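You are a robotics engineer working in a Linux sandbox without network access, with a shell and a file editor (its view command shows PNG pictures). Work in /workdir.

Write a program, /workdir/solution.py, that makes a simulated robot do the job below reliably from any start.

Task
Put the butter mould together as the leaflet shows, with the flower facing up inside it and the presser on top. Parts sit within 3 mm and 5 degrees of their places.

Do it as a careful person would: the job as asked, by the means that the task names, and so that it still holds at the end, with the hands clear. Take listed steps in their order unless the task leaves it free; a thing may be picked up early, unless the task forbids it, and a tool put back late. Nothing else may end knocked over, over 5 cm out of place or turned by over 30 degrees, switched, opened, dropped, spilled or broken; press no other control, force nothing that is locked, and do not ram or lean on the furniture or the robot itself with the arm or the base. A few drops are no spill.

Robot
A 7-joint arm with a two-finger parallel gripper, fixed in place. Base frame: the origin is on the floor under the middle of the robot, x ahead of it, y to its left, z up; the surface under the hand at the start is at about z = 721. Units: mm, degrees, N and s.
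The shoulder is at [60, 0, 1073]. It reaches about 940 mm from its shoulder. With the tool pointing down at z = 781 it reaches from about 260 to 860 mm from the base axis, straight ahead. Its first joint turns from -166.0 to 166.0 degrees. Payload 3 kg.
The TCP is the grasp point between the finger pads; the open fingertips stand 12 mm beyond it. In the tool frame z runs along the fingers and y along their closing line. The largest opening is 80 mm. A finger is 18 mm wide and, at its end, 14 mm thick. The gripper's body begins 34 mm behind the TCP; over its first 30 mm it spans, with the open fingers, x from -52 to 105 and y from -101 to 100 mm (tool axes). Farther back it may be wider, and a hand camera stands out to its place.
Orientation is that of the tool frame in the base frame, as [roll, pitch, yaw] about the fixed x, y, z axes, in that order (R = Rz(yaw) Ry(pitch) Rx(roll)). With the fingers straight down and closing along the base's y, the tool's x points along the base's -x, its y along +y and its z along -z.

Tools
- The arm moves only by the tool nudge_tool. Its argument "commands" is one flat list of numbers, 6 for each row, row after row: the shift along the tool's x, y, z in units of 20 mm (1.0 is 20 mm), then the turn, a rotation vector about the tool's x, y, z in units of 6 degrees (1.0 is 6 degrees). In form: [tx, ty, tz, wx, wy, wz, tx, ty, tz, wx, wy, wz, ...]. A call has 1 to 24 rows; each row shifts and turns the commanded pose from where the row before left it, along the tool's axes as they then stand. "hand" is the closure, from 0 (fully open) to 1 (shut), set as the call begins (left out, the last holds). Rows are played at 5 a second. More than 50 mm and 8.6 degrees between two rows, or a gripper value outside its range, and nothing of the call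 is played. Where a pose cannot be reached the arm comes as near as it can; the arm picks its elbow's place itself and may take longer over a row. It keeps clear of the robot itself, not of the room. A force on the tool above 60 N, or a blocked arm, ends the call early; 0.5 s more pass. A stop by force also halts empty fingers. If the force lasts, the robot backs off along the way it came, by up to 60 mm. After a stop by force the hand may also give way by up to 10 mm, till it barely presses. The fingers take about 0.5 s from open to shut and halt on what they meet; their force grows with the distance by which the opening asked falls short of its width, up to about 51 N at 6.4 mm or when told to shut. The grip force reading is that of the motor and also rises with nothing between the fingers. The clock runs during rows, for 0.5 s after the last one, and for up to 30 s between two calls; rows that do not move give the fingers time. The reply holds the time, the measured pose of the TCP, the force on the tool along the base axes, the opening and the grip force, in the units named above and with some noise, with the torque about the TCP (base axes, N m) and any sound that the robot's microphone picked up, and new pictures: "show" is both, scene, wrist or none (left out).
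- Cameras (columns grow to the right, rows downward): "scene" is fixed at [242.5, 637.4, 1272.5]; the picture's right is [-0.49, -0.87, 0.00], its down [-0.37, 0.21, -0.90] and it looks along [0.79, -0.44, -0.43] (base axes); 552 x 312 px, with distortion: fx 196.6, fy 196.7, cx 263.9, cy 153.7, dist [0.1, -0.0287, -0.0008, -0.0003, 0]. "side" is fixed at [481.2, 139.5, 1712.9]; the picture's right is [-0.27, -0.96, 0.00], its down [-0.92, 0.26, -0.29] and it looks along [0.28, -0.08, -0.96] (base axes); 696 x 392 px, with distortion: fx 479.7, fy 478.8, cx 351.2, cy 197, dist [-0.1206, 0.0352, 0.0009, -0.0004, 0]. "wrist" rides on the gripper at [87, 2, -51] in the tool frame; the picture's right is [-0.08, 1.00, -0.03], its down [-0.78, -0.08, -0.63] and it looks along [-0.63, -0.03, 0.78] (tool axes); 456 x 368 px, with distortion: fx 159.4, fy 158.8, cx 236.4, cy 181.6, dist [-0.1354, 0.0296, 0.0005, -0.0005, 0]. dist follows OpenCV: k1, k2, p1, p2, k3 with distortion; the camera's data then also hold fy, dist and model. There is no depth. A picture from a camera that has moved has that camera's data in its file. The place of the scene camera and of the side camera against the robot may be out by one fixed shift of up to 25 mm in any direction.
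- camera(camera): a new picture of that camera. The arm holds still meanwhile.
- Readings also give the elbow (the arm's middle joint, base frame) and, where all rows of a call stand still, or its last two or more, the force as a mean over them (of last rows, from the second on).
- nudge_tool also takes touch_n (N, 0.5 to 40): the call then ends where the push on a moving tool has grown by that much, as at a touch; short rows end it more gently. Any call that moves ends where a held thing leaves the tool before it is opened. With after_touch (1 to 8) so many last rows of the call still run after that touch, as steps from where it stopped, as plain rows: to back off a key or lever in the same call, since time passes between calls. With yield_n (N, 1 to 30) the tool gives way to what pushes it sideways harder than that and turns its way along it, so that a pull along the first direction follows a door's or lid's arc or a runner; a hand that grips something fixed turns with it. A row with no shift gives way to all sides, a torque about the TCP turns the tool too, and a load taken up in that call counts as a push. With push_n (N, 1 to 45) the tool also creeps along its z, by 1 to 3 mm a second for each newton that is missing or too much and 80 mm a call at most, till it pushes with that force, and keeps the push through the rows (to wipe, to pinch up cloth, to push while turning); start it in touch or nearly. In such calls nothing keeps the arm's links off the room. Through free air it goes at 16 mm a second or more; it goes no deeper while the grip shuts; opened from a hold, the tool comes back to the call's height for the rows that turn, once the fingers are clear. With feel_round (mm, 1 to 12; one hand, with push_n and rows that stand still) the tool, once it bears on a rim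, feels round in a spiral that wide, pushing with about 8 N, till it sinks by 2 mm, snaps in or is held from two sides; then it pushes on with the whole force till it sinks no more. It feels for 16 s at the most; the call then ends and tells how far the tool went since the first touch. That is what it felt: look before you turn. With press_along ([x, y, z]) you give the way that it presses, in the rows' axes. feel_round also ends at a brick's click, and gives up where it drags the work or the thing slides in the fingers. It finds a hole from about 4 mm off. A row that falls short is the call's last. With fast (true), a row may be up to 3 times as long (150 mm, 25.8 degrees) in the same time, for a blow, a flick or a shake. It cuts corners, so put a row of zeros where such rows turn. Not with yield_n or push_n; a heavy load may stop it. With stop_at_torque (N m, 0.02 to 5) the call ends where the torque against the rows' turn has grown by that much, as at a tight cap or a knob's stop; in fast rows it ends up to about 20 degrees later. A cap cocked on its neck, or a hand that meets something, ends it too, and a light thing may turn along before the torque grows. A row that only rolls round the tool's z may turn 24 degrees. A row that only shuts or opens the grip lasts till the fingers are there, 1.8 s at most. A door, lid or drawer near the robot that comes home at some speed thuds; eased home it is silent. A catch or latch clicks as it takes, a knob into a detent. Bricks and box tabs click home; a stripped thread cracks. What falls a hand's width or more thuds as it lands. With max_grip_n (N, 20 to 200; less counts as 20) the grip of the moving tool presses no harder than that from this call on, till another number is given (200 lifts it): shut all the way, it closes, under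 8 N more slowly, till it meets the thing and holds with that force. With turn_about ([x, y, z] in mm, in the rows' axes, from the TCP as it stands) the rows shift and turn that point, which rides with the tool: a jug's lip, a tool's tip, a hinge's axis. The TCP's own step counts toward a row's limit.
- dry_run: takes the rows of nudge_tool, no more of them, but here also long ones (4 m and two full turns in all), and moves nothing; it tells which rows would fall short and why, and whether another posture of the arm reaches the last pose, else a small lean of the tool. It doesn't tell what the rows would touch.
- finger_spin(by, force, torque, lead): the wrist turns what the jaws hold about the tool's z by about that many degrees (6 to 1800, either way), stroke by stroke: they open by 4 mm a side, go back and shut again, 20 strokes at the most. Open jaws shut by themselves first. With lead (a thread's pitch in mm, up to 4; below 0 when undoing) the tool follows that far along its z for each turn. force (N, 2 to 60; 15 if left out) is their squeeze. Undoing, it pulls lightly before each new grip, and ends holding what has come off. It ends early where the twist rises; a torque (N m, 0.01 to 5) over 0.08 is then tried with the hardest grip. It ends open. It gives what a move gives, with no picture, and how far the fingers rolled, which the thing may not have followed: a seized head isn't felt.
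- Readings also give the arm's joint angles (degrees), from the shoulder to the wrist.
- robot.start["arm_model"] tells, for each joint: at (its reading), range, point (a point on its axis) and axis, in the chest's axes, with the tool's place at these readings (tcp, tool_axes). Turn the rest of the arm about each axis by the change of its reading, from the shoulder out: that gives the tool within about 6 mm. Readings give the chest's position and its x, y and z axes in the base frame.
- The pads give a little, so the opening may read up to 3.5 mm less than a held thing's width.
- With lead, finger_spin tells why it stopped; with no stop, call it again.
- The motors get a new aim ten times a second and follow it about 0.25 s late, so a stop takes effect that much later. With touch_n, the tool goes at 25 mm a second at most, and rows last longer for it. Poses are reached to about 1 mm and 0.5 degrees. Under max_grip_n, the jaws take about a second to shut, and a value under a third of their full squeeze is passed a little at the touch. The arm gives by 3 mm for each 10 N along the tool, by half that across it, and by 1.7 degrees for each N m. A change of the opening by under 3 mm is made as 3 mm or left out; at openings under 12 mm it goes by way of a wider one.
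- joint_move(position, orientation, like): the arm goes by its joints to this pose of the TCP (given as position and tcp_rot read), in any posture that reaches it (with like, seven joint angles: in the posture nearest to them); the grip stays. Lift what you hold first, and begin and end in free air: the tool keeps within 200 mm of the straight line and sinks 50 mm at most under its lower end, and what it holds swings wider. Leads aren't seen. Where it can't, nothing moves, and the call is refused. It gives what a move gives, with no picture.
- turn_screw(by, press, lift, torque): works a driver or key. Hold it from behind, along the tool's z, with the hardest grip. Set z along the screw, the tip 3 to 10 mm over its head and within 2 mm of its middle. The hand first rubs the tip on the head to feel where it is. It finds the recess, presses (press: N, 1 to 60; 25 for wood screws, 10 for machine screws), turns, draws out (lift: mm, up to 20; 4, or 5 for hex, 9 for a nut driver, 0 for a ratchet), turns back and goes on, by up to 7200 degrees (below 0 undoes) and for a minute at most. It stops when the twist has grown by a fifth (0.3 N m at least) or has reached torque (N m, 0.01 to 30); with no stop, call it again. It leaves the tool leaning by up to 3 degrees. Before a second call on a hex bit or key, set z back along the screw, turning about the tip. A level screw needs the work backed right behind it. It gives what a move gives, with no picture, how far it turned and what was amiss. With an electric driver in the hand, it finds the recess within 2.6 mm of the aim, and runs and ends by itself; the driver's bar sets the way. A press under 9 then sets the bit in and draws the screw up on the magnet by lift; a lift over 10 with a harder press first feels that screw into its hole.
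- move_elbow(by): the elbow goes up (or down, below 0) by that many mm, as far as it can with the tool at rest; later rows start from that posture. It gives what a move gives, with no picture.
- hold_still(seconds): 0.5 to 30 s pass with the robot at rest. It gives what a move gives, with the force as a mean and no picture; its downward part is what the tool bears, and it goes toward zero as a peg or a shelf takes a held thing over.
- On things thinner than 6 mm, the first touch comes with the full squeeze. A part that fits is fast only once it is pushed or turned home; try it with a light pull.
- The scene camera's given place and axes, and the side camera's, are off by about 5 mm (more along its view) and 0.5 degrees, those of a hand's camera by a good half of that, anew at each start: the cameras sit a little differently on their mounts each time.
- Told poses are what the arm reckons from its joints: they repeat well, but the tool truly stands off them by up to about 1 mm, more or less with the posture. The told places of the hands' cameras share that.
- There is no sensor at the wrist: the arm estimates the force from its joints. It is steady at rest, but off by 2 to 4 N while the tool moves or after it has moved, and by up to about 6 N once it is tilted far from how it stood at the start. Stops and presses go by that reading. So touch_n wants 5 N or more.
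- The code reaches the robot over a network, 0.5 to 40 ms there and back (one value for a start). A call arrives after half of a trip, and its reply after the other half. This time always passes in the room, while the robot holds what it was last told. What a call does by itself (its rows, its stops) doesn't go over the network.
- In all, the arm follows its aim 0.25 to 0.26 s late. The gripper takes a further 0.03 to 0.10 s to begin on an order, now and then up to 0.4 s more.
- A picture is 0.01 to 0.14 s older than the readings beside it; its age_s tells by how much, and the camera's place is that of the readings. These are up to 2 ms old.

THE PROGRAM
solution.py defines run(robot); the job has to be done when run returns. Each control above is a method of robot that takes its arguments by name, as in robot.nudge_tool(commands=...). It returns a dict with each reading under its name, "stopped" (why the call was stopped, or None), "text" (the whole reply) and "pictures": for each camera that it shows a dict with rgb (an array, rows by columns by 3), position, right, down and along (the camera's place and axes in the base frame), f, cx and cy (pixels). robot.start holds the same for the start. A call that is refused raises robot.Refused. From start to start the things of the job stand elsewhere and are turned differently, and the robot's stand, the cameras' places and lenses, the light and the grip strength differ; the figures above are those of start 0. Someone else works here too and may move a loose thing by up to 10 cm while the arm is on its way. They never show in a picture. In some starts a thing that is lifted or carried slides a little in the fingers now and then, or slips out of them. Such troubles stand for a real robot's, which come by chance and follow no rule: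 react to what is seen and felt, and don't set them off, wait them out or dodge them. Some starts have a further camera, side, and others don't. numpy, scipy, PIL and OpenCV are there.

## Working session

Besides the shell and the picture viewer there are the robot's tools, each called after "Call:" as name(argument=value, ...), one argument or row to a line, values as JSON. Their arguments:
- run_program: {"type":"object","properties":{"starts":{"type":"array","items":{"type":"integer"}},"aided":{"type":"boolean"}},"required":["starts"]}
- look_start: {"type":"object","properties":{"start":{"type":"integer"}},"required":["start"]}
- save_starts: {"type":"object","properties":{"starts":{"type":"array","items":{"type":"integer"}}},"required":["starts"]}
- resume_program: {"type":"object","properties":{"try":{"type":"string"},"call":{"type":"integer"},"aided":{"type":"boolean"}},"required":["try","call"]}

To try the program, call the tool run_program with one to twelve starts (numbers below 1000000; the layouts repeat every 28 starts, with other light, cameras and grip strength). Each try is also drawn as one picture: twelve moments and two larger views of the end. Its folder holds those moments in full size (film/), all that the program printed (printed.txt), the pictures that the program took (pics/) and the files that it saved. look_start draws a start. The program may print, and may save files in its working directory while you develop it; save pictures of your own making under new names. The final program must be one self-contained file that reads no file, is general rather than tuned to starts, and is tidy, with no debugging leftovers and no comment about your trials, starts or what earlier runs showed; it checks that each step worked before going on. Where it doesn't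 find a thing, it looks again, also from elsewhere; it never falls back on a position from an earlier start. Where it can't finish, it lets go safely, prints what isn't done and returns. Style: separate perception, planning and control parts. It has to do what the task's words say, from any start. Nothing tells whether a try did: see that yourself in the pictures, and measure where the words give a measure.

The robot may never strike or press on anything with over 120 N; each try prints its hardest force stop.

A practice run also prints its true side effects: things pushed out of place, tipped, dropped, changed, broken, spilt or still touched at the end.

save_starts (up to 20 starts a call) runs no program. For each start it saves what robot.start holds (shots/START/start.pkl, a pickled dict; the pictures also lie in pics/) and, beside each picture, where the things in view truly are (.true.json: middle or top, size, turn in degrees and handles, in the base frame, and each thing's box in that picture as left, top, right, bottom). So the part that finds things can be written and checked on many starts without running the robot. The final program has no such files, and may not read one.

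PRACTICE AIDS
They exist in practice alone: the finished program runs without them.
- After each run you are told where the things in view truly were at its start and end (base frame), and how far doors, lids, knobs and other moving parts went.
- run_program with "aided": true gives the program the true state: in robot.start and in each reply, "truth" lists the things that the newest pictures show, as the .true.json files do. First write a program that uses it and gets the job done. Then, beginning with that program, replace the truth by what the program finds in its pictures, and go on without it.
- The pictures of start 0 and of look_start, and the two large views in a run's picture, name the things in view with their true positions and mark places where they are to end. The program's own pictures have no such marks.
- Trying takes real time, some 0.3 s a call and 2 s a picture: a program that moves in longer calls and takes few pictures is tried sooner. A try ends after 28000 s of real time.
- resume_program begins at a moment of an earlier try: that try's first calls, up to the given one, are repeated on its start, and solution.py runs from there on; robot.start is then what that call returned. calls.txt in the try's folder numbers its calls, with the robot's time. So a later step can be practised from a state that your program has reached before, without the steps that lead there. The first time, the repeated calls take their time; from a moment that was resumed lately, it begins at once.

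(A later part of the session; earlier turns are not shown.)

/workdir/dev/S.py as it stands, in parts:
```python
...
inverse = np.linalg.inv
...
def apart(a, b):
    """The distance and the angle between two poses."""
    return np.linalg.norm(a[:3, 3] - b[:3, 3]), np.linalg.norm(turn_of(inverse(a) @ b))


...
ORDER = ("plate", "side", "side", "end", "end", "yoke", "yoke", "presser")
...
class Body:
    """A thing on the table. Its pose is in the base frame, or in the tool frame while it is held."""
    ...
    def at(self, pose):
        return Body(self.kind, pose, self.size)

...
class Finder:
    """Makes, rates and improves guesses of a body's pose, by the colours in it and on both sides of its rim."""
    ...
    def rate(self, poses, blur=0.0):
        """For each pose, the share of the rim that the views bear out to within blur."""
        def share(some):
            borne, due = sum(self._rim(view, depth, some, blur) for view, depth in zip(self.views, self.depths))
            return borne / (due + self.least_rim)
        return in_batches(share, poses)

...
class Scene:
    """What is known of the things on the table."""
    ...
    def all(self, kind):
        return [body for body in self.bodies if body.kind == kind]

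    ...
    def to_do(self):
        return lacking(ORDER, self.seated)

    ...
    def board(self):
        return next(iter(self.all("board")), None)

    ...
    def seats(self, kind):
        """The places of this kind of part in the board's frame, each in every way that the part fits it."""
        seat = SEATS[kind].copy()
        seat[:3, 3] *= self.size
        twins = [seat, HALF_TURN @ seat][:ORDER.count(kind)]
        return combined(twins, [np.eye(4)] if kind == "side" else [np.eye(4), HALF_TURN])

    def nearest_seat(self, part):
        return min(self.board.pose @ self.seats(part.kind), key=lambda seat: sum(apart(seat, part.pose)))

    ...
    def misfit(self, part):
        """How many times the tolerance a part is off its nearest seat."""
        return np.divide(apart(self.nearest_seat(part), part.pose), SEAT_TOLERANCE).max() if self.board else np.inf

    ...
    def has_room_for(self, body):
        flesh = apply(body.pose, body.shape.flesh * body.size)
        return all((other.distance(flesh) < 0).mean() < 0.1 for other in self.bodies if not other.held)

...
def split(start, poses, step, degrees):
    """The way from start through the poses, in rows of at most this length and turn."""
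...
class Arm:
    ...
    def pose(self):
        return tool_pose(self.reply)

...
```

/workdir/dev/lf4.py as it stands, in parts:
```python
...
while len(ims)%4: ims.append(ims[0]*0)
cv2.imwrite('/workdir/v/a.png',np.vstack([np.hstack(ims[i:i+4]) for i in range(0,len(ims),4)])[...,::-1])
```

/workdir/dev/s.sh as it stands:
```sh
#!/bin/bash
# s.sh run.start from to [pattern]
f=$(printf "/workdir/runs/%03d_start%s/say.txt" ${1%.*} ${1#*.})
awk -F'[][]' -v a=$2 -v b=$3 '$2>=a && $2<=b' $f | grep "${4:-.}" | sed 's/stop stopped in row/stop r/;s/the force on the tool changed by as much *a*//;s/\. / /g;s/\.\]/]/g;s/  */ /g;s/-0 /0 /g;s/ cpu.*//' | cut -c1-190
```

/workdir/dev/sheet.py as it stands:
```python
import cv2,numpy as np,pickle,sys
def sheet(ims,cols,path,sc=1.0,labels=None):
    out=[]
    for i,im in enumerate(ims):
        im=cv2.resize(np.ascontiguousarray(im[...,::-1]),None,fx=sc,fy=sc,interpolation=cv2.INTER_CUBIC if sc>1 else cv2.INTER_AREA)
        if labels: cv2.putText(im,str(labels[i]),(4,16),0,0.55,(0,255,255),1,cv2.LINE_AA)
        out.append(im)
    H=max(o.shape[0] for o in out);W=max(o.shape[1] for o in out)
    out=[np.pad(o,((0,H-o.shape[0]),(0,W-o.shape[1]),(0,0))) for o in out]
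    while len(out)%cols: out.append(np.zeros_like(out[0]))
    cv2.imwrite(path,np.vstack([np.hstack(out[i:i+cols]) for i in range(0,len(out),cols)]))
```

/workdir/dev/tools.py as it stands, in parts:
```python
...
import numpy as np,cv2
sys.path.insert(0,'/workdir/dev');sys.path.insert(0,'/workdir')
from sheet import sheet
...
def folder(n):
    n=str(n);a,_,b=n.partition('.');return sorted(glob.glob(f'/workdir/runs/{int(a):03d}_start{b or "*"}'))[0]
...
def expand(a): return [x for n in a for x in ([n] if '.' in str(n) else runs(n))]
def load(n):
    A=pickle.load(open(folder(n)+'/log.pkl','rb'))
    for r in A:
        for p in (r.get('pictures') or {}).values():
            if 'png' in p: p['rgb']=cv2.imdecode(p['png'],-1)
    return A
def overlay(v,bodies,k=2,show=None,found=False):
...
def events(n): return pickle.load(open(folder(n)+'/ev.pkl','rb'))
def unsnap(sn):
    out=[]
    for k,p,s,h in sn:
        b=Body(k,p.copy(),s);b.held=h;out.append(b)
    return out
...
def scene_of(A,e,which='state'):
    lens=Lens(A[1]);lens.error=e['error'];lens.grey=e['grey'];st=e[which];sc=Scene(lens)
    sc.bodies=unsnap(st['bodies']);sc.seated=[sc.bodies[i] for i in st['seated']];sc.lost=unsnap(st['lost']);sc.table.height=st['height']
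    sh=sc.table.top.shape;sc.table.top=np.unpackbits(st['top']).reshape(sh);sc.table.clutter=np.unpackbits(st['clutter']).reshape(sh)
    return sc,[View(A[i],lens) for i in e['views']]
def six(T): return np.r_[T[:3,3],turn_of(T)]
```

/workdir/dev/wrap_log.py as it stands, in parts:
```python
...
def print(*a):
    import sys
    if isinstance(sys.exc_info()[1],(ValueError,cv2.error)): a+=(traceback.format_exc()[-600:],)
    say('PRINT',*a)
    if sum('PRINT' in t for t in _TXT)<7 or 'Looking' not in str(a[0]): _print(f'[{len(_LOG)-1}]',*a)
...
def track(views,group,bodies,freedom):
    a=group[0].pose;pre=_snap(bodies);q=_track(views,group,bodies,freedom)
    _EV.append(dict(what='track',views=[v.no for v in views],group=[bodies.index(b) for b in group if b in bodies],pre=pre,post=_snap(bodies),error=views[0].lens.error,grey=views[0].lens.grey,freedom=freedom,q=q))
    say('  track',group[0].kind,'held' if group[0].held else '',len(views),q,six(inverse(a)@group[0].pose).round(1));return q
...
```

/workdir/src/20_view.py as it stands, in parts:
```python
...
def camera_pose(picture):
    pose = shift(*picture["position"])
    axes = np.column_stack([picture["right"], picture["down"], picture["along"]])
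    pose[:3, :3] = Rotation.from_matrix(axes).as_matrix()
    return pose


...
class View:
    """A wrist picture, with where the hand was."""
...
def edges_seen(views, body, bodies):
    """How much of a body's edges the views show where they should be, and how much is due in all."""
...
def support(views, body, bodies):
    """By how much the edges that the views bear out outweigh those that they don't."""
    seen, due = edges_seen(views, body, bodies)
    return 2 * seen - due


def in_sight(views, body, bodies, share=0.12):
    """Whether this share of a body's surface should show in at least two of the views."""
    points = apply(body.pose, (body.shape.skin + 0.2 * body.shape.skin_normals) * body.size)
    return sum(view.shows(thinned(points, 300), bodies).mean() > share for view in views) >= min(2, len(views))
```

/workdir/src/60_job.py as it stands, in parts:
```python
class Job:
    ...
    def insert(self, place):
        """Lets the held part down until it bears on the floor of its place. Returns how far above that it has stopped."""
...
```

```bash
cd /workdir && cat runs/018_start107/pics/050_wrist.json 2>/dev/null | head -c 900; echo; awk '{printf "%s:%s%s ",$1,$2,($4=="nudge_tool"?"":"("$4")")}' runs/018_start107/calls.txt | cut -c300-; echo; ls runs/018_start107/pics/*_wrist.png | sed 's/.*\///;s/_.*//' | tr '\n' ' '; cat > dev/raw.py <<'E'
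from tools import *
n=sys.argv[1];a,b,st=map(int,sys.argv[2:5]);w=int(sys.argv[5]) if len(sys.argv)>5 else 250
F=[f for f in sorted(glob.glob(folder(n)+'/pics/*_wrist.png')) if a<=int(f.split('/')[-1][:3])<=b][::st];ims=[]
for f in F:
    im=cv2.imread(f);im=cv2.resize(im,(w,int(w*im.shape[0]/im.shape[1])),interpolation=cv2.INTER_AREA);cv2.putText(im,f.split('/')[-1][:3],(3,15),0,0.5,(0,255,255),1);ims.append(im)
c=2000//w
while len(ims)%c: ims.append(ims[0]*0)
cv2.imwrite('/workdir/v/a.png',np.vstack([np.hstack(ims[i:i+c]) for i in range(0,len(ims),c)]))
E
cd dev; python3 raw.py 18.107 48 185 2
```

```text
104.0(dry_run) 38:107.4 39:108.2 40:111.7 41:112.9 42:114.0 43:117.8 44:119.7 45:120.7 46:123.0 47:124.5 48:126.2 49:127.7(dry_run) 50:133.1 51:133.9 52:137.4 53:138.6 54:139.7 55:142.8 56:144.8 57:145.8 58:151.2 59:152.3 60:153.5 61:155.2 62:156.7(dry_run) 63:161.4 64:162.2 65:165.7 66:166.9 67:168.1 68:171.2 69:173.1 70:174.2 71:179.8 72:181.0 73:182.7 74:184.0(dry_run) 75:188.5 76:189.3 77:192.8 78:194.0 79:195.1 80:198.5 81:200.5 82:201.6 83:204.1 84:205.2 85:207.0 86:208.4(dry_run) 87:211.7 88:212.5 89:216.0 90:217.2 91:218.3 92:222.1 93:224.1 94:225.2 95:227.7 96:229.3 97:231.0 98:231.9(dry_run) 99:235.1 100:235.8 101:239.3 102:241.0 103:242.1 104:247.5 105:250.4 106:252.3 107:253.5 108:258.2 109:259.3 110:261.0 111:263.1 112:266.9 113:271.1 114:274.5 115:280.8(dry_run) 116:286.3 117:287.1 118:290.6 119:291.8 120:292.9 121:298.3 122:299.4 123:301.2 124:302.1 125:303.4 126:304.6 127:306.3 128:309.0(dry_run) 129:312.1 130:312.9 131:316.4 132:317.6 133:318.7 134:323.3 135:325.1 136:326.0 137:327.5 138:328.6 139:330.3 140:331.1(dry_run) 141:336.5 142:337.3 143:340.8 144:342.0 145:343.1 146:344.9 147:346.6 148:347.6 149:349.0 150:350.1 151:351.2 152:352.8 153:353.9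 154:354.9 155:356.3 156:357.5 157:358.4 158:360.0 159:361.1 160:362.1 161:363.6 162:364.7 163:365.9 164:371.2 165:371.9 166:373.5 167:375.2 168:376.1(dry_run) 169:381.6 170:384.1 171:384.9 172:388.4 173:389.6 174:390.7 175:396.2 176:397.2 177:399.1 178:400.1 179:404.5 180:405.7 181:407.4 182:412.4 183:416.1 184:420.4 185:423.8 

000 001 002 003 005 006 008 009 011 012 014 015 021 023 025 027 028 033 036 039 040 043 044 049 052 054 056 058 060 065 067 070 071 073 075 081 083 086 087 089 091 096 098 100 102 104 105 110 112 114 116 118 119 124 126 128 129 133 134 139 140 141 142 143 146 148 150 153 154 158 161 163 164 166 168 172 174 176 178 180 181 184 187 190 194 197 202 206 208 209 212 213 218 219 220 221 222 
```

View /workdir/v/a.png

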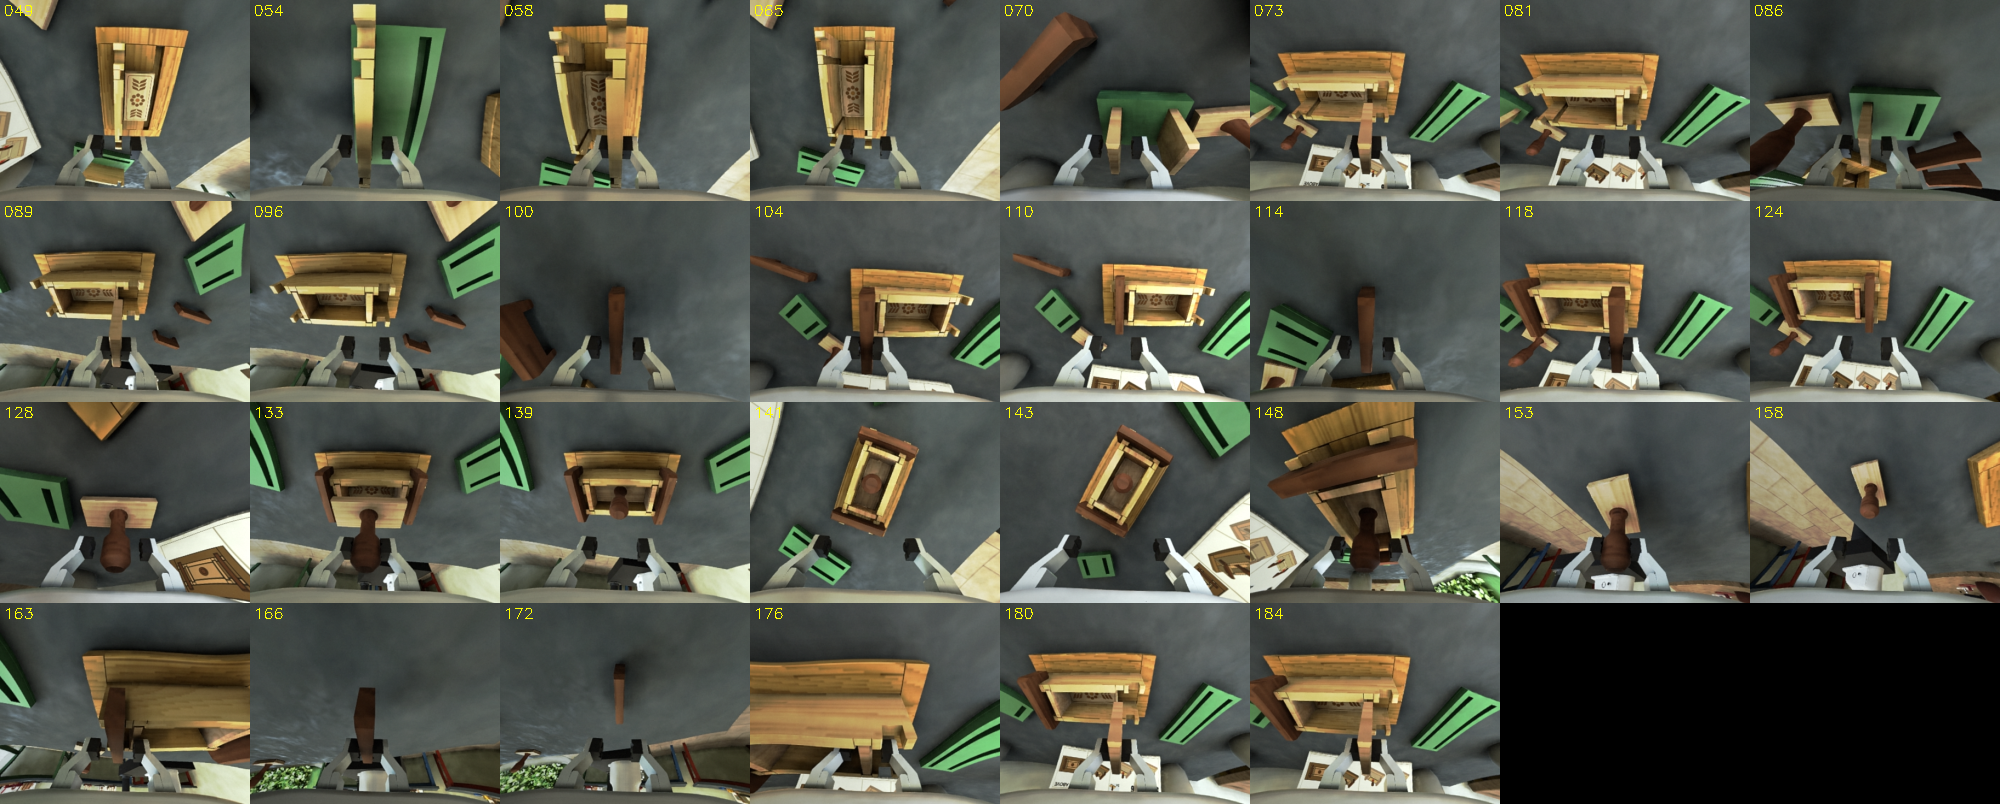

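```bash
cd /workdir/dev && cat ../runs/018_start107/pics/140_wrist.json | tr -d ' \n' | head -c 600; echo; cat >> tools.py <<'E'

def from_pic(n,i,lens,gap=80.):
    f=folder(n)+'/pics/%03d_wrist'%i;p=json.load(open(f+'.json'));p['rgb']=cv2.imread(f+'.png')[...,::-1]
    T=camera_pose(p)@inverse(lens.told)
    return View(dict(pictures={'wrist':p},position=T[:3,3],tcp_rot=Rotation.from_matrix(T[:3,:3]).as_euler('xyz',degrees=True),finger_gap=gap),lens)
E
cat > /tmp/t.py <<'E'
import sys; sys.path.insert(0,'/workdir/dev')
from tools import *
import tools
A,E=load('19.107'),events('19.107');e=[e for e in E if e['what']=='update'][-1]
ims=[]
for pics in ((140,141,142,143),(219,220,221,222)):
    sc,_=scene_of(A,e,'before');V=[from_pic('18.107',i,sc.lens) for i in pics]
    print('board',sc.track(V,sc.board))
    for p in list(sc.seated):
        seat=p.pose.copy();o=[b for b in sc.bodies if b is not p];f=Finder(V,p,sc.bodies)
        r0=f.rate(seat[None],1.2)[0];e0=edges_seen(V,p,o);vis=in_sight(V,p,sc.bodies)
        q=sc.track(V,p);print(p.kind,vis,'seat rim %.2f edges %.0f/%.0f'%(r0,*e0),'tracked %.2f'%q,six(inverse(seat)@p.pose).round(1),'misfit %.2f'%sc.misfit(p),'support %.0f %.0f'%(support(V,p.at(seat),o),support(V,p,o)));p.pose=seat
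    ims.append(np.hstack([overlay(v,sc.bodies,2,sc.all('end'))[60:500,200:700] for v in V]))
cv2.imwrite('/workdir/v/a.png',np.vstack(ims)[...,::-1])
E
python3 /tmp/t.py
```

```text
{"position":[629.6,385.4,947.6],"right":[0.4469,-0.8944,-0.0217],"down":[-0.7338,-0.3803,0.5629],"along":[-0.5117,-0.2356,-0.8262],"f":180.4,"cx":223.1,"cy":183.2,"fy":180.1,"dist":[-0.1549,0.057,0.0002,0.0002,0],"model":"radial","age_s":0.036}
board 0.8664586077273849
plate False seat rim 0.00 edges 0/0 tracked 0.66 [ 7.2 13.4  0.  -0.   0.   6.6] misfit 5.08 support 0 4
side True seat rim 0.82 edges 337/391 tracked 0.87 [0.1 1.9 0.3 3.3 0.1 0.1] misfit 0.65 support 283 273
side True seat rim 0.84 edges 367/392 tracked 0.89 [ 0.3 -0.   0.1  0.1 -0.1 -0.1] misfit 0.12 support 341 333
end True seat rim 0.82 edges 62/126 tracked 0.87 [-2.   1.5 -0.1 -0.   0.  -0.1] misfit 0.84 support -2 79
end True seat rim 0.89 edges 106/126 tracked 0.86 [ 0.6  0.4  0.  -0.   0.  -0.1] misfit 0.23 support 87 87
yoke True seat rim 0.92 edges 336/412 tracked 0.82 [-0.3  0.1  0.4  0.9  0.  -0.2] misfit 0.18 support 261 197
yoke True seat rim 0.90 edges 326/412 tracked 0.83 [ 0.4  0.2  0.2  1.   0.4 -0.2] misfit 0.21 support 239 207
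presser True seat rim 0.68 edges 328/530 tracked 0.75 [ 0.8 -0.9 -0.2 -0.5 -0.9  0.9] misfit 0.42 support 125 231
board 0.8810958871946718
plate False seat rim 0.00 edges 0/0 tracked 0.65 [ 0.1 15.  -0.  -0.   0.   3.6] misfit 5.00 support 0 5
side True seat rim 0.84 edges 344/391 tracked 0.86 [ 0.3 -0.   0.1  0.1 -0.  -0.1] misfit 0.09 support 297 298
side True seat rim 0.85 edges 364/392 tracked 0.89 [-0.3 -0.  -0.1  0.1  0.   0.1] misfit 0.11 support 336 342
end True seat rim 0.87 edges 101/125 tracked 0.85 [ 0.6  0.4  0.   0.  -0.  -0.2] misfit 0.22 support 76 74
end True seat rim 0.88 edges 99/126 tracked 0.87 [ 0.1  0.8 -0.  -0.   0.  -0.3] misfit 0.28 support 73 86
yoke True seat rim 0.23 edges 96/412 tracked 0.38 [ 0.1  4.2 -1.5 -3.5  0.8  0. ] misfit 1.48 support -221 -107
yoke True seat rim 0.90 edges 312/413 tracked 0.86 [ 0.6  0.2 -0.2  0.6  0.4 -0.3] misfit 0.21 support 210 249
presser True seat rim 0.72 edges 353/530 tracked 0.75 [-0.6  0.3  0.   0.1  0.2  0. ] misfit 0.22 support 177 278
```

View /workdir/v/a.png

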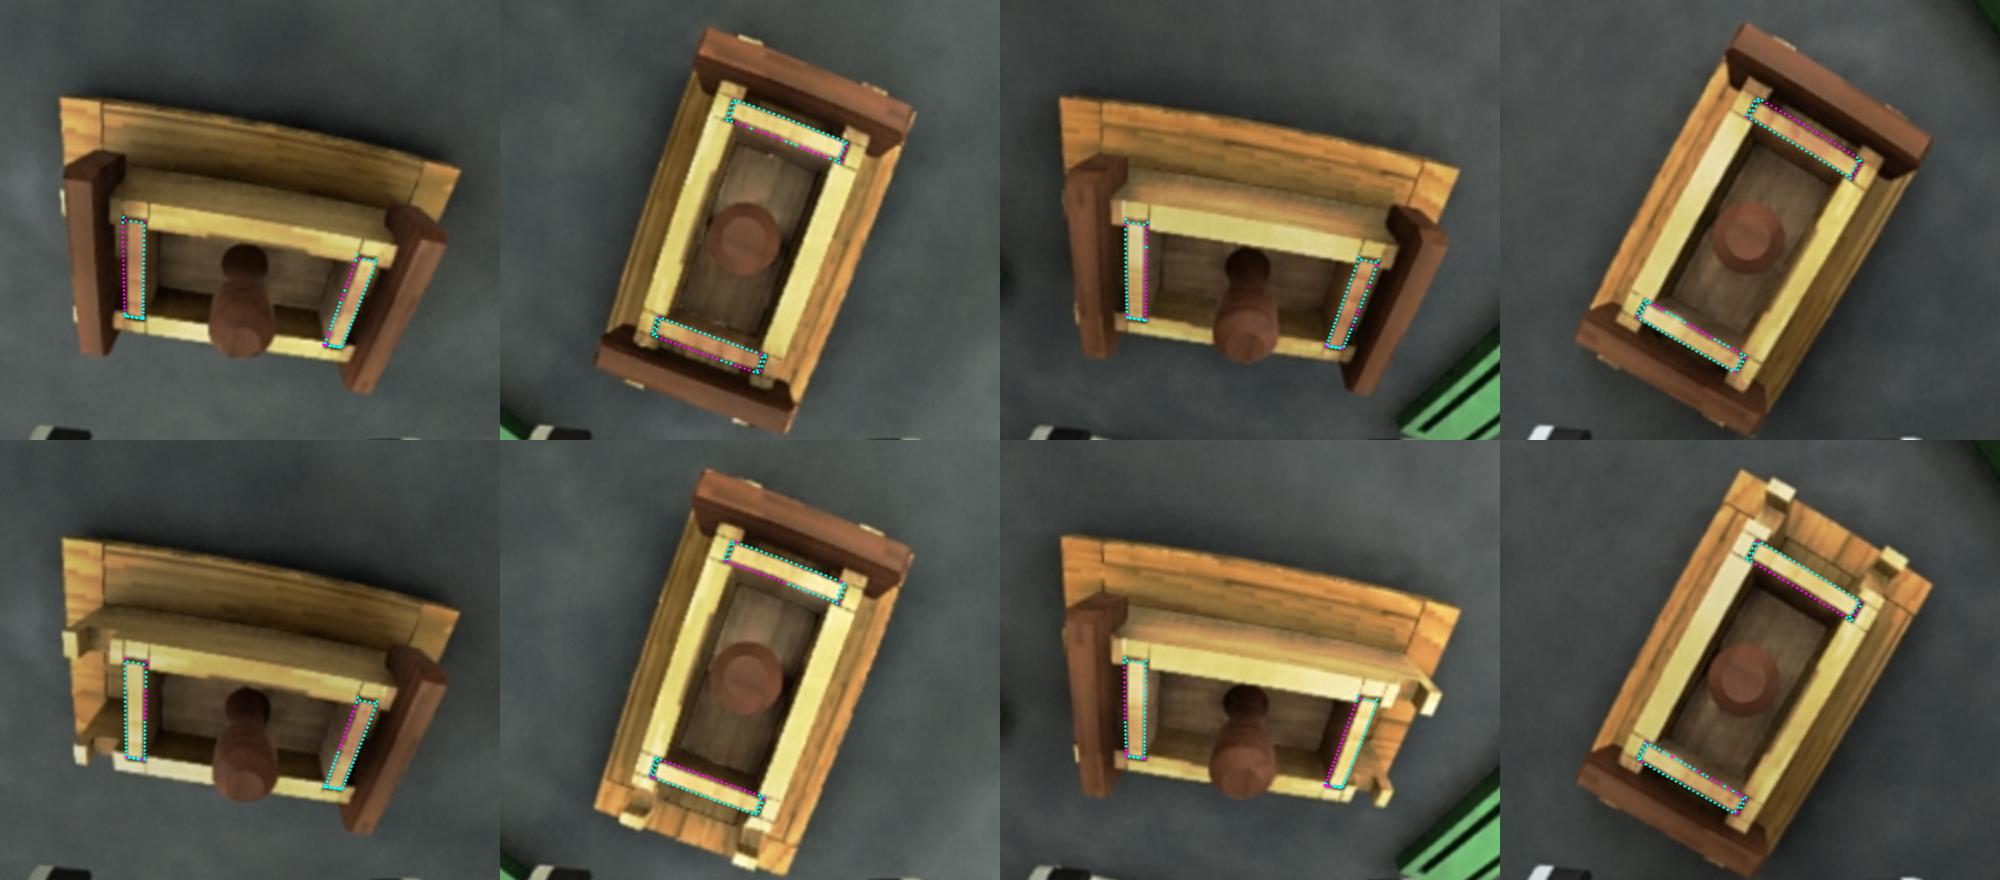

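```bash
cd /workdir/dev && ./s.sh 19.102 60 175 | cut -c1-140 | grep -v "track l\|track sh" | head -90; ./s.sh 19.102 0 13 CAL; python3 raw.py 18.111 125 260 2 200
```

```text
[60] let go end [ 0.1 -0.7 -0.6 0 -0.2 0.1] [ 29 38 -12 110 14 32 -67]
[62] track board 1 0.85 [0 0 0 0 0 0.1]
[62] track end 1 0.78 [ 0.2 -0.4 0 0 0 0.2]
[63] MOVE end [790 -82 753] up [0 0 1] grip [ 0 0 14] [ 0 -1 0] lean 5 5 open 29 [671 1 56 -5] [463 9 28 -44] to board [ 0 0 1]
[64] track end 1 0.88 [-2.9 0.6 -0.3 0.1 0.3 -0.2]
[66] track end 1 0.86 [ 1.8 -0.5 0 -0.4 0 0.2]
[69] track board 1 0.85 [ 0.3 0.1 0 0 0 0 ]
[70] track board 1 0.84 [-0.2 -0.2 0 0 0 0 ]
[72] stop r 19: [552.6, 204.3, 796.6] [1.4, -1.1, 1.5] 9.40
[73] track board 1 0.83 [ 0 0.3 0 0 0 0.1]
[75] stop r 20: [552.6, 204.4, 796.5] [1.1, -1.0, 1.3] 9.40
[76] track board 1 0.84 [ 0.1 -0.1 0 0 0 0 ]
[78] stop r 20: [553.2, 204.0, 796.9] [1.2, 0.5, 0.1] 9.40
[79] track board 1 0.85 [-0.2 -0.2 0 0 0 -0.1]
[81] stop r 20: [551.7, 204.6, 796.3] [1.2, -0.4, 1.6] 9.40
[82] track board 1 0.83 [ 0.5 0.1 0 0 0 0.1]
[84] stop r 5: [551.2, 203.0, 834.0] [0.5, -0.7, 0.8] 9.40
[85] track board 1 0.85 [-0.1 0 0 0 0 0 ]
[87] stop r 21: [552.4, 205.4, 796.9] [0.8, -0.3, 1.3] 9.40
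[87] PRINT Looking again: the end doesn't go in.
[92] track board 4 0.89 [-0.3 0.3 0 0 0 -0.1]
[92] track side 4 0.86 [ 0 0.1 1.5 0.5 -0.1 0.1]
[92] track side 4 0.89 [ 0.2 -0.1 0.6 0.1 0 0 ]
[92] track end 4 0.82 [ 0.9 -0.2 0 0 0 -0.7]
[92] track presser 4 0.85 [-0.3 0.5 0 0 0 0 ]
[92] track plate 4 0.82 [-3.9 -5.1 -0.1 0 0 -0.7]
[92] track yoke 4 0.90 [ 0.1 0 0 0 0 0.3]
[92] search presser [781 103 759] [0 0 1] [0.9]
[92] accept presser [781 103 759] [0 0 1] False
[92] UPDATE todo 4 missing []
[93] MOVE end [-1 0 14] up [ 0.1 0 -1 ] grip [0 0 14] [0 -1 0] lean 25 5 open 29 [542 28 57 50] [671 0 56 -5] to short stand [0 0 1]
[97] let go end [212.2 203.7 -15.5 0.1 0 -75.6] [ 8 63 -21 68 22 58 -15]
[99] track end 1 0.86 [ 0.1 -0.6 0 -0.7 0 0.4]
[100] MOVE end [790 -82 753] up [0 0 1] grip [ 0 0 14] [ 0 -1 0] lean 5 5 open 29 [671 0 56 -6] [463 9 28 -44] to board [0 0 1]
[101] track end 1 0.88 [ 0.7 -0.3 0 0 0 0.2]
[103] track end 1 0.92 [ 0.1 0.4 0 -0.1 0 -0.1]
[106] track board 1 0.87 [ 0.5 -0.1 0 0 0 0.1]
[107] track board 1 0.81 [-0.3 0 0 0 0 0 ]
[109] stop r 19: [552.1, 202.4, 797.7] [1.5, -0.7, 1.3] 9.40
[110] track board 1 0.84 [-0.2 0 0 0 0 0 ]
[112] stop r 20: [551.8, 203.8, 797.6] [1.2, 0.6, 1.2] 9.40
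[113] track board 1 0.83 [0 0 0 0 0 -0]
[115] stop r 20: [552.9, 203.4, 797.5] [1.3, 0.1, 2.0] 9.40
[116] track board 1 0.82 [-0.1 -0.2 0 0 0 -0.1]
[118] stop r 20: [551.8, 204.2, 797.7] [0.5, -0.9, 2.9] 9.40
[119] track board 1 0.84 [ 0.4 -0.1 0 0 0 0.1]
[121] stop r 20: [551.6, 202.7, 797.4] [0.5, 0.5, 1.3] 9.40
[122] track board 1 0.80 [ 0 -0.1 0 0 0 0.1]
[124] stop r 5: [552.2, 205.2, 834.9] [-0.4, -0.3, 1.2] 9.40
[124] PRINT Looking again: the end doesn't go in.
[129] track board 4 0.88 [-0.5 0.4 0 0 0 -0.1]
[129] track side 4 0.88 [-0.2 -0.4 0.2 0 0.1 0.1]
[129] track side 4 0.87 [ 0.2 0 0.2 0.2 0.1 -0.1]
[129] track end 4 0.78 [ 0.9 0.7 0 0 0 0.1]
[129] track plate 4 0.81 [-3.5 -5.2 -0.3 0 0 -0.6]
[129] track yoke 4 0.91 [ 0.1 0.1 0 0 0 0 ]
[129] track presser 4 0.85 [ 0 -0.4 0 0 0 0 ]
[129] UPDATE todo 4 missing []
[130] MOVE end [-2 0 15] up [ 0.1 0 -1 ] grip [ 1 0 15] [0 -1 -0] lean 25 5 open 29 [542 28 57 50] [670 1 55 -4] to short stand [0 0 1]
[134] stop r 7: [790.0, -82.2, 767.4] [0.9, -0.1, 1.0] 9.40
[134] let go end [213 202.3 -15.2 -0.1 0.1 -76.1] [ 5 61 -16 69 17 57 -12]
[136] track end 1 0.88 [-0.1 -0.4 0 -0.5 0 -0.5]
[137] MOVE end [791 -82 753] up [ 0 0 1] grip [ 0 0 14] [ 0 -1 0] lean 5 5 open 29 [673 0 56 -5] [463 9 28 -44] to board [0 0 1]
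[138] track end 1 0.87 [0 0 0 0 0 -0.1]
[140] track end 1 0.90 [ 0.3 0 0 0.3 0 0.2]
[143] track board 1 0.87 [ 0.7 -0.2 0 0 0 0 ]
[144] track board 1 0.83 [-0.5 0.1 0 0 0 0 ]
[146] stop r 20: [552.0, 203.8, 796.3] [0.0, -0.5, 0.0] 9.40
[147] track board 1 0.80 [ 0.2 0 0 0 0 0 ]
[149] stop r 19: [551.6, 203.8, 796.2] [0.8, 0.5, 0.9] 9.40
[150] track board 1 0.83 [0 0 0 0 0 -0]
[152] stop r 20: [552.4, 203.5, 796.1] [-0.2, 0.2, 1.6] 9.40
[153] track board 1 0.82 [-0.2 0.3 0 0 0 0 ]
[155] let go end [ 0.3 -0.2 0.3 0 0.2 0 ] [ 24 29 -1 127 -7 27 -45]
[157] track board 1 0.88 [ 0.2 -0.3 0 0 0 0 ]
[157] track end 1 0.77 [ 0.3 -0.4 0 0 0 1.9]
[158] MOVE yoke [574 35 741] up [0 0 1] grip [ 2 0 22] [0 1 0] lean 10 10 open 33 [474 7 33 15] [459 13 35 -38] to board [ 0 0 1]
[159] track yoke 1 0.85 [ 0.3 -0.3 0 0 0 -0.1]
[161] track yoke 1 0.83 [-0.2 -0.2 0 0 0 -0.5]
[164] track board 1 0.86 [ 0.1 -0.1 0 0 0 0 ]
[165] track board 1 0.83 [ 0.6 0 0 0 0 0 ]
[167] let go yoke [ 0.2 -0.7 -0.2 -0.1 0 0.2] [ 29 24 -4 128 -11 35 -40]
[169] track board 1 0.86 [-0.6 -0.1 0 0 0 0.1]
[169] track yoke 1 0.86 [ 0.2 0.4 0 -0.3 0 0.3]
[170] MOVE yoke [ 708 -201 741] up [0 0 1] grip [ 0 0 20] [0 1 0] lean 0 0 open 33 [600 0 38 -65] [548 0 36 -59] to board [ 0 0 1]
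[171] track yoke 1 0.83 [-0.4 -0.1 0 0 0 0.4]
[173] track yoke 1 0.76 [ 0.2 -0.7 0 0 0 -0.8]
[11] CAL [ 1.14 0.43 -3.58 -0.18 0.11 0.09] 0.94 720.92 [170.4 170.4] []
```

View /workdir/v/a.png

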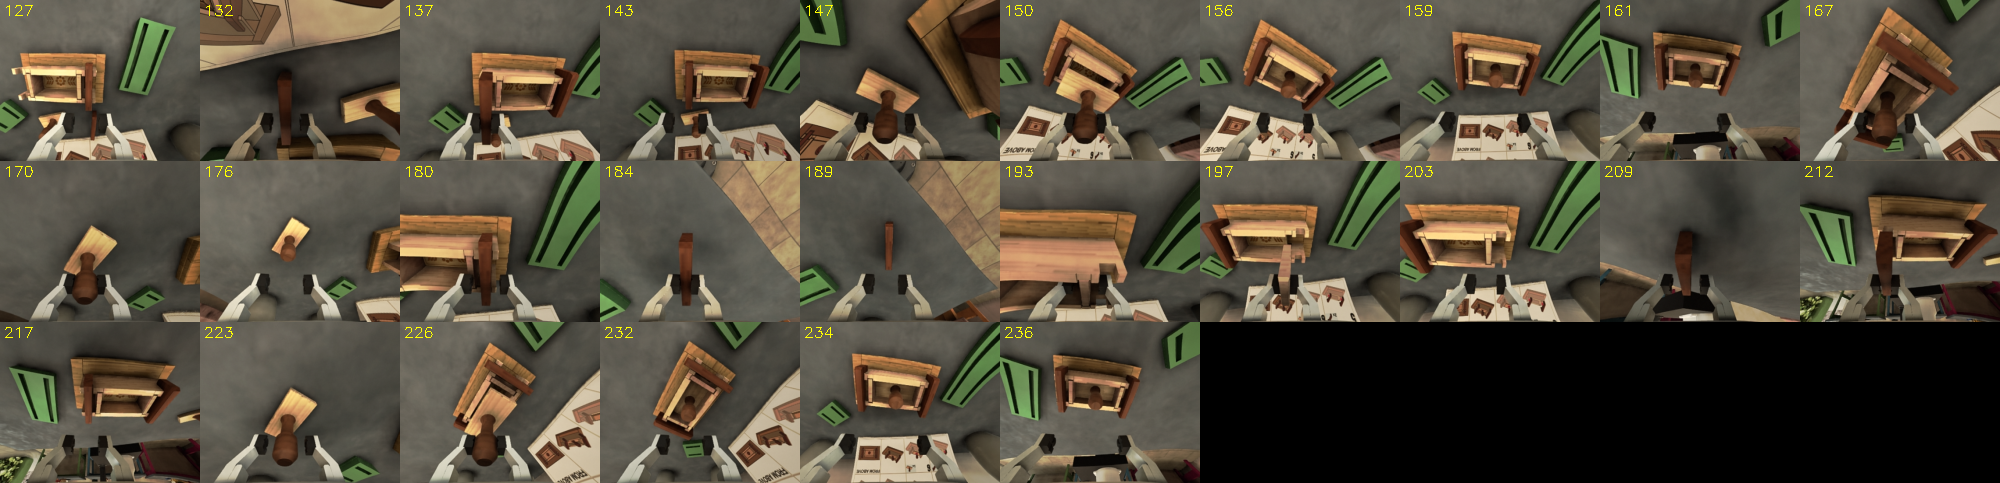

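```bash
cd /workdir/dev && cat > st.py <<'E'
from tools import *
import collections
R=collections.defaultdict(list);Q=collections.defaultdict(list)
for n in expand(sys.argv[1:]):
    A,E=load(n),events(n)
    for e in E:
        if e['what']=='track' and e['group'] and e['pre'][e['group'][0]][0] in ORDER:
            P,B=unsnap(e['pre']),unsnap(e['post']);sc=Scene(None);sc.bodies=B;p0,p=P[e['group'][0]],B[e['group'][0]]
            if sc.board and not p.held and max(apart(sc.nearest_seat(p0),p0.pose))<0.3:
                R[p.kind,min(len(e['views']),2)].append(np.r_[six(inverse(sc.nearest_seat(p))@p.pose),e['q'],float(n.split('.')[0])*1000+float(n.split('.')[1])])
        if e['what']=='update' and len(e['views'])==4 and len(e['state']['seated'])<8:
            sc,V=scene_of(A,e)
            if not sc.board or any(np.linalg.norm((b.middle-sc.board.middle)[:2])<120 and b not in sc.seated and not b.held for b in sc.bodies if b.kind in ORDER): continue
            for k in set(sc.to_do()[:2]):
                for s in (sc.board.pose@sc.seats(k))[::1 if k=='side' else 2]:
                    b=Body(k,s,sc.size)
                    if sc.has_room_for(b) and in_sight(V,b,sc.bodies+[b]):
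                        sc.bodies.append(b);q=sc.track(V,b);sc.bodies.remove(b);Q[k].append((round(q,2),round(sc.misfit(b),1)))
pickle.dump((dict(R),dict(Q)),open('/tmp/st_%s.pkl'%sys.argv[1],'wb'))
E
(timeout 560 python3 st.py 15 16 19 13 & timeout 560 python3 st.py 17 14 12; wait); cat > /tmp/t.py <<'E'
import pickle,numpy as np
np.set_printoptions(precision=2,suppress=True,linewidth=200)
D=[pickle.load(open(f'/tmp/st_{n}.pkl','rb')) for n in (15,17)]
for k in sorted(D[0][0]):
    a=np.array(sum((d[0].get(k,[]) for d in D),[]));print(k,len(a),'mean',a[:,:3].mean(0),'p95',np.quantile(abs(a[:,:6]),.95,axis=0),'max',abs(a[:,:6]).max(0),'q',np.sort(a[:,6])[:4],a[np.argsort(a[:,6])[:3],7])
for k in ('plate','side','end','yoke','presser'): print('absent',k,[(float(a),float(b)) for a,b in sorted(sum((d[1].get(k,[]) for d in D),[]))[::-1][:9]])
E
python3 /tmp/t.py
```

```text
('end', 1) 85 mean [-0.06 -0.    0.  ] p95 [1.94 0.89 0.06 0.01 0.   1.86] max [2.57 1.31 0.17 0.01 0.02 2.32] q [0.71 0.71 0.72 0.73] [16033. 16048. 17057.]
('end', 2) 153 mean [ 0.07  0.1  -0.01] p95 [2.28 1.38 0.09 0.01 0.01 2.45] max [10.47 10.3   0.22  0.02  0.04  9.01] q [0.5  0.67 0.71 0.74] [17054. 14051. 15043.]
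('plate', 1) 41 mean [-0.27 -0.02  0.  ] p95 [1.39 1.05 0.01 0.   0.   0.37] max [5.18 1.42 0.04 0.01 0.   0.4 ] q [0.8  0.85 0.86 0.87] [16049. 15039. 13024.]
('plate', 2) 47 mean [-0.32 -0.38 -0.01] p95 [3.22 5.11 0.09 0.01 0.01 0.77] max [5.97 5.59 0.32 0.02 0.03 1.38] q [0.45 0.52 0.66 0.7 ] [17054. 15035. 14051.]
('presser', 1) 41 mean [ 0.12 -0.12  0.06] p95 [1.33 1.11 1.04 0.79 1.55 0.63] max [3.43 2.01 2.89 1.9  3.76 1.92] q [0.48 0.57 0.62 0.62] [16052. 15041. 17042.]
('presser', 2) 41 mean [-0.01 -0.02 -0.06] p95 [0.98 1.05 0.72 0.61 0.75 0.72] max [1.57 1.19 1.34 0.97 0.79 1.02] q [0.63 0.67 0.7  0.71] [16049. 17059. 15038.]
('side', 1) 86 mean [0.02 0.1  0.22] p95 [0.64 0.5  0.6  0.32 0.72 0.23] max [1.68 2.06 3.05 4.13 4.16 0.31] q [0.68 0.8  0.81 0.82] [13027. 13021. 14051.]
('side', 2) 182 mean [ 0.05 -0.03  0.25] p95 [0.5  1.31 1.01 2.63 0.36 0.25] max [4.37 5.08 4.51 4.34 2.8  0.95] q [0.53 0.56 0.66 0.73] [17054. 13027. 17056.]
('yoke', 1) 86 mean [-0.05  0.02  0.01] p95 [0.6  0.67 1.02 1.36 2.   0.61] max [0.95 0.89 1.97 2.46 3.23 0.8 ] q [0.73 0.73 0.75 0.76] [16033. 14051. 19110.]
('yoke', 2) 122 mean [-0.06 -0.05 -0.18] p95 [0.64 0.59 1.04 1.15 0.82 0.55] max [0.84 1.04 1.61 1.91 2.01 1.12] q [0.53 0.7  0.73 0.74] [17054. 17055. 14051.]
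absent plate [(0.59, 2.6), (0.55, 0.3), (0.51, 2.7), (0.49, 0.3), (0.48, 0.8), (0.45, 0.3), (0.44, 0.2), (0.41, 0.1)]
absent side [(0.59, 1.7), (0.59, 1.4), (0.56, 1.6), (0.52, 2.4), (0.52, 1.0), (0.5, 1.2), (0.5, 0.4), (0.49, 1.4), (0.49, 0.4)]
absent end [(0.59, 1.2), (0.57, 3.0), (0.55, 0.7), (0.51, 3.3), (0.51, 0.4), (0.47, 1.8), (0.47, 1.8), (0.38, 0.2), (0.26, 5.0)]
absent yoke [(0.44, 2.5), (0.44, 2.0), (0.42, 2.2), (0.42, 0.2), (0.41, 0.2), (0.4, 3.1), (0.4, 1.6), (0.4, 0.1), (0.38, 1.0)]
absent presser [(0.55, 0.6), (0.55, 0.0), (0.55, 0.0), (0.54, 0.8), (0.54, 0.8), (0.51, 0.1), (0.49, 0.1), (0.47, 0.2), (0.46, 0.0)]
```

```bash
cd /workdir/dev && cat > mv.py <<'E'
from tools import *
cnt=0
for f in sorted(glob.glob('/workdir/runs/*/log.pkl')):
    A=pickle.load(open(f,'rb'));n=f.split('/')[-2];last={};cnt+=1
    for i,r in enumerate(A):
        if 'position' not in r: continue
        tr=r.get('truth',[])
        for name in ('mould board','flower plate'):
            t=[t for t in tr if t['name']==name]
            if not t: continue
            c=np.array(t[0]['centre'],float)
            if name in last:
                j,c0=last[name];held=any(3<a.get('finger_gap',80)<60 and a.get('gripper_force',0)>10 and np.linalg.norm(np.array(a['position'])-c0)<60 for a in A[max(j-3,0):i+1] if 'position' in a)
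                if np.linalg.norm(c-c0)>12 and not held:
                    b=last.get('mould board',(0,c0))[1];p=last.get('flower plate',(0,c0+999))[1]
                    print(n,j,i,name,(c-c0).round(),'plate was on board' if np.linalg.norm((p-b)[:2])<5 else '')
            last[name]=(i,c)
print(cnt)
E
timeout 500 python3 mv.py
```

```text
007_start3 14 15 flower plate [-10.  57.   0.] 
007_start3 15 16 flower plate [-3. 25.  0.] 
008_start10 12 14 flower plate [56. 55.  0.] 
009_start15 16 17 flower plate [-21. -75.   0.] 
010_start12 16 17 flower plate [-68.  41.   0.] 
010_start15 16 17 flower plate [-22. -78.   0.] 
010_start2 28 29 flower plate [-105.   28.    0.] 
010_start6 16 17 flower plate [-101.   28.    0.] 
011_start21 24 25 flower plate [23. 57.  0.] 
011_start21 64 65 flower plate [-77. -21.   0.] 
014_start28 13 14 flower plate [ 50. -36.   0.] 
014_start29 29 30 flower plate [-17.  10.   0.] 
014_start31 293 294 flower plate [ 20. -76.  -7.] plate was on board
014_start51 31 32 flower plate [ 44. -27.   0.] 
015_start30 28 29 flower plate [-106.   28.    0.] 
015_start30 31 33 mould board [-74. -19.   0.] 
015_start34 17 18 flower plate [-121.   32.    0.] 
015_start40 16 17 flower plate [-69.  40.   0.] 
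015_start43 16 17 flower plate [-22. -77.   0.] 
016_start40 16 17 flower plate [-69.  41.   0.] 
016_start53 16 17 flower plate [-138.   37.    0.] 
017_start42 18 19 mould board [-88.  34.   0.] 
78
```

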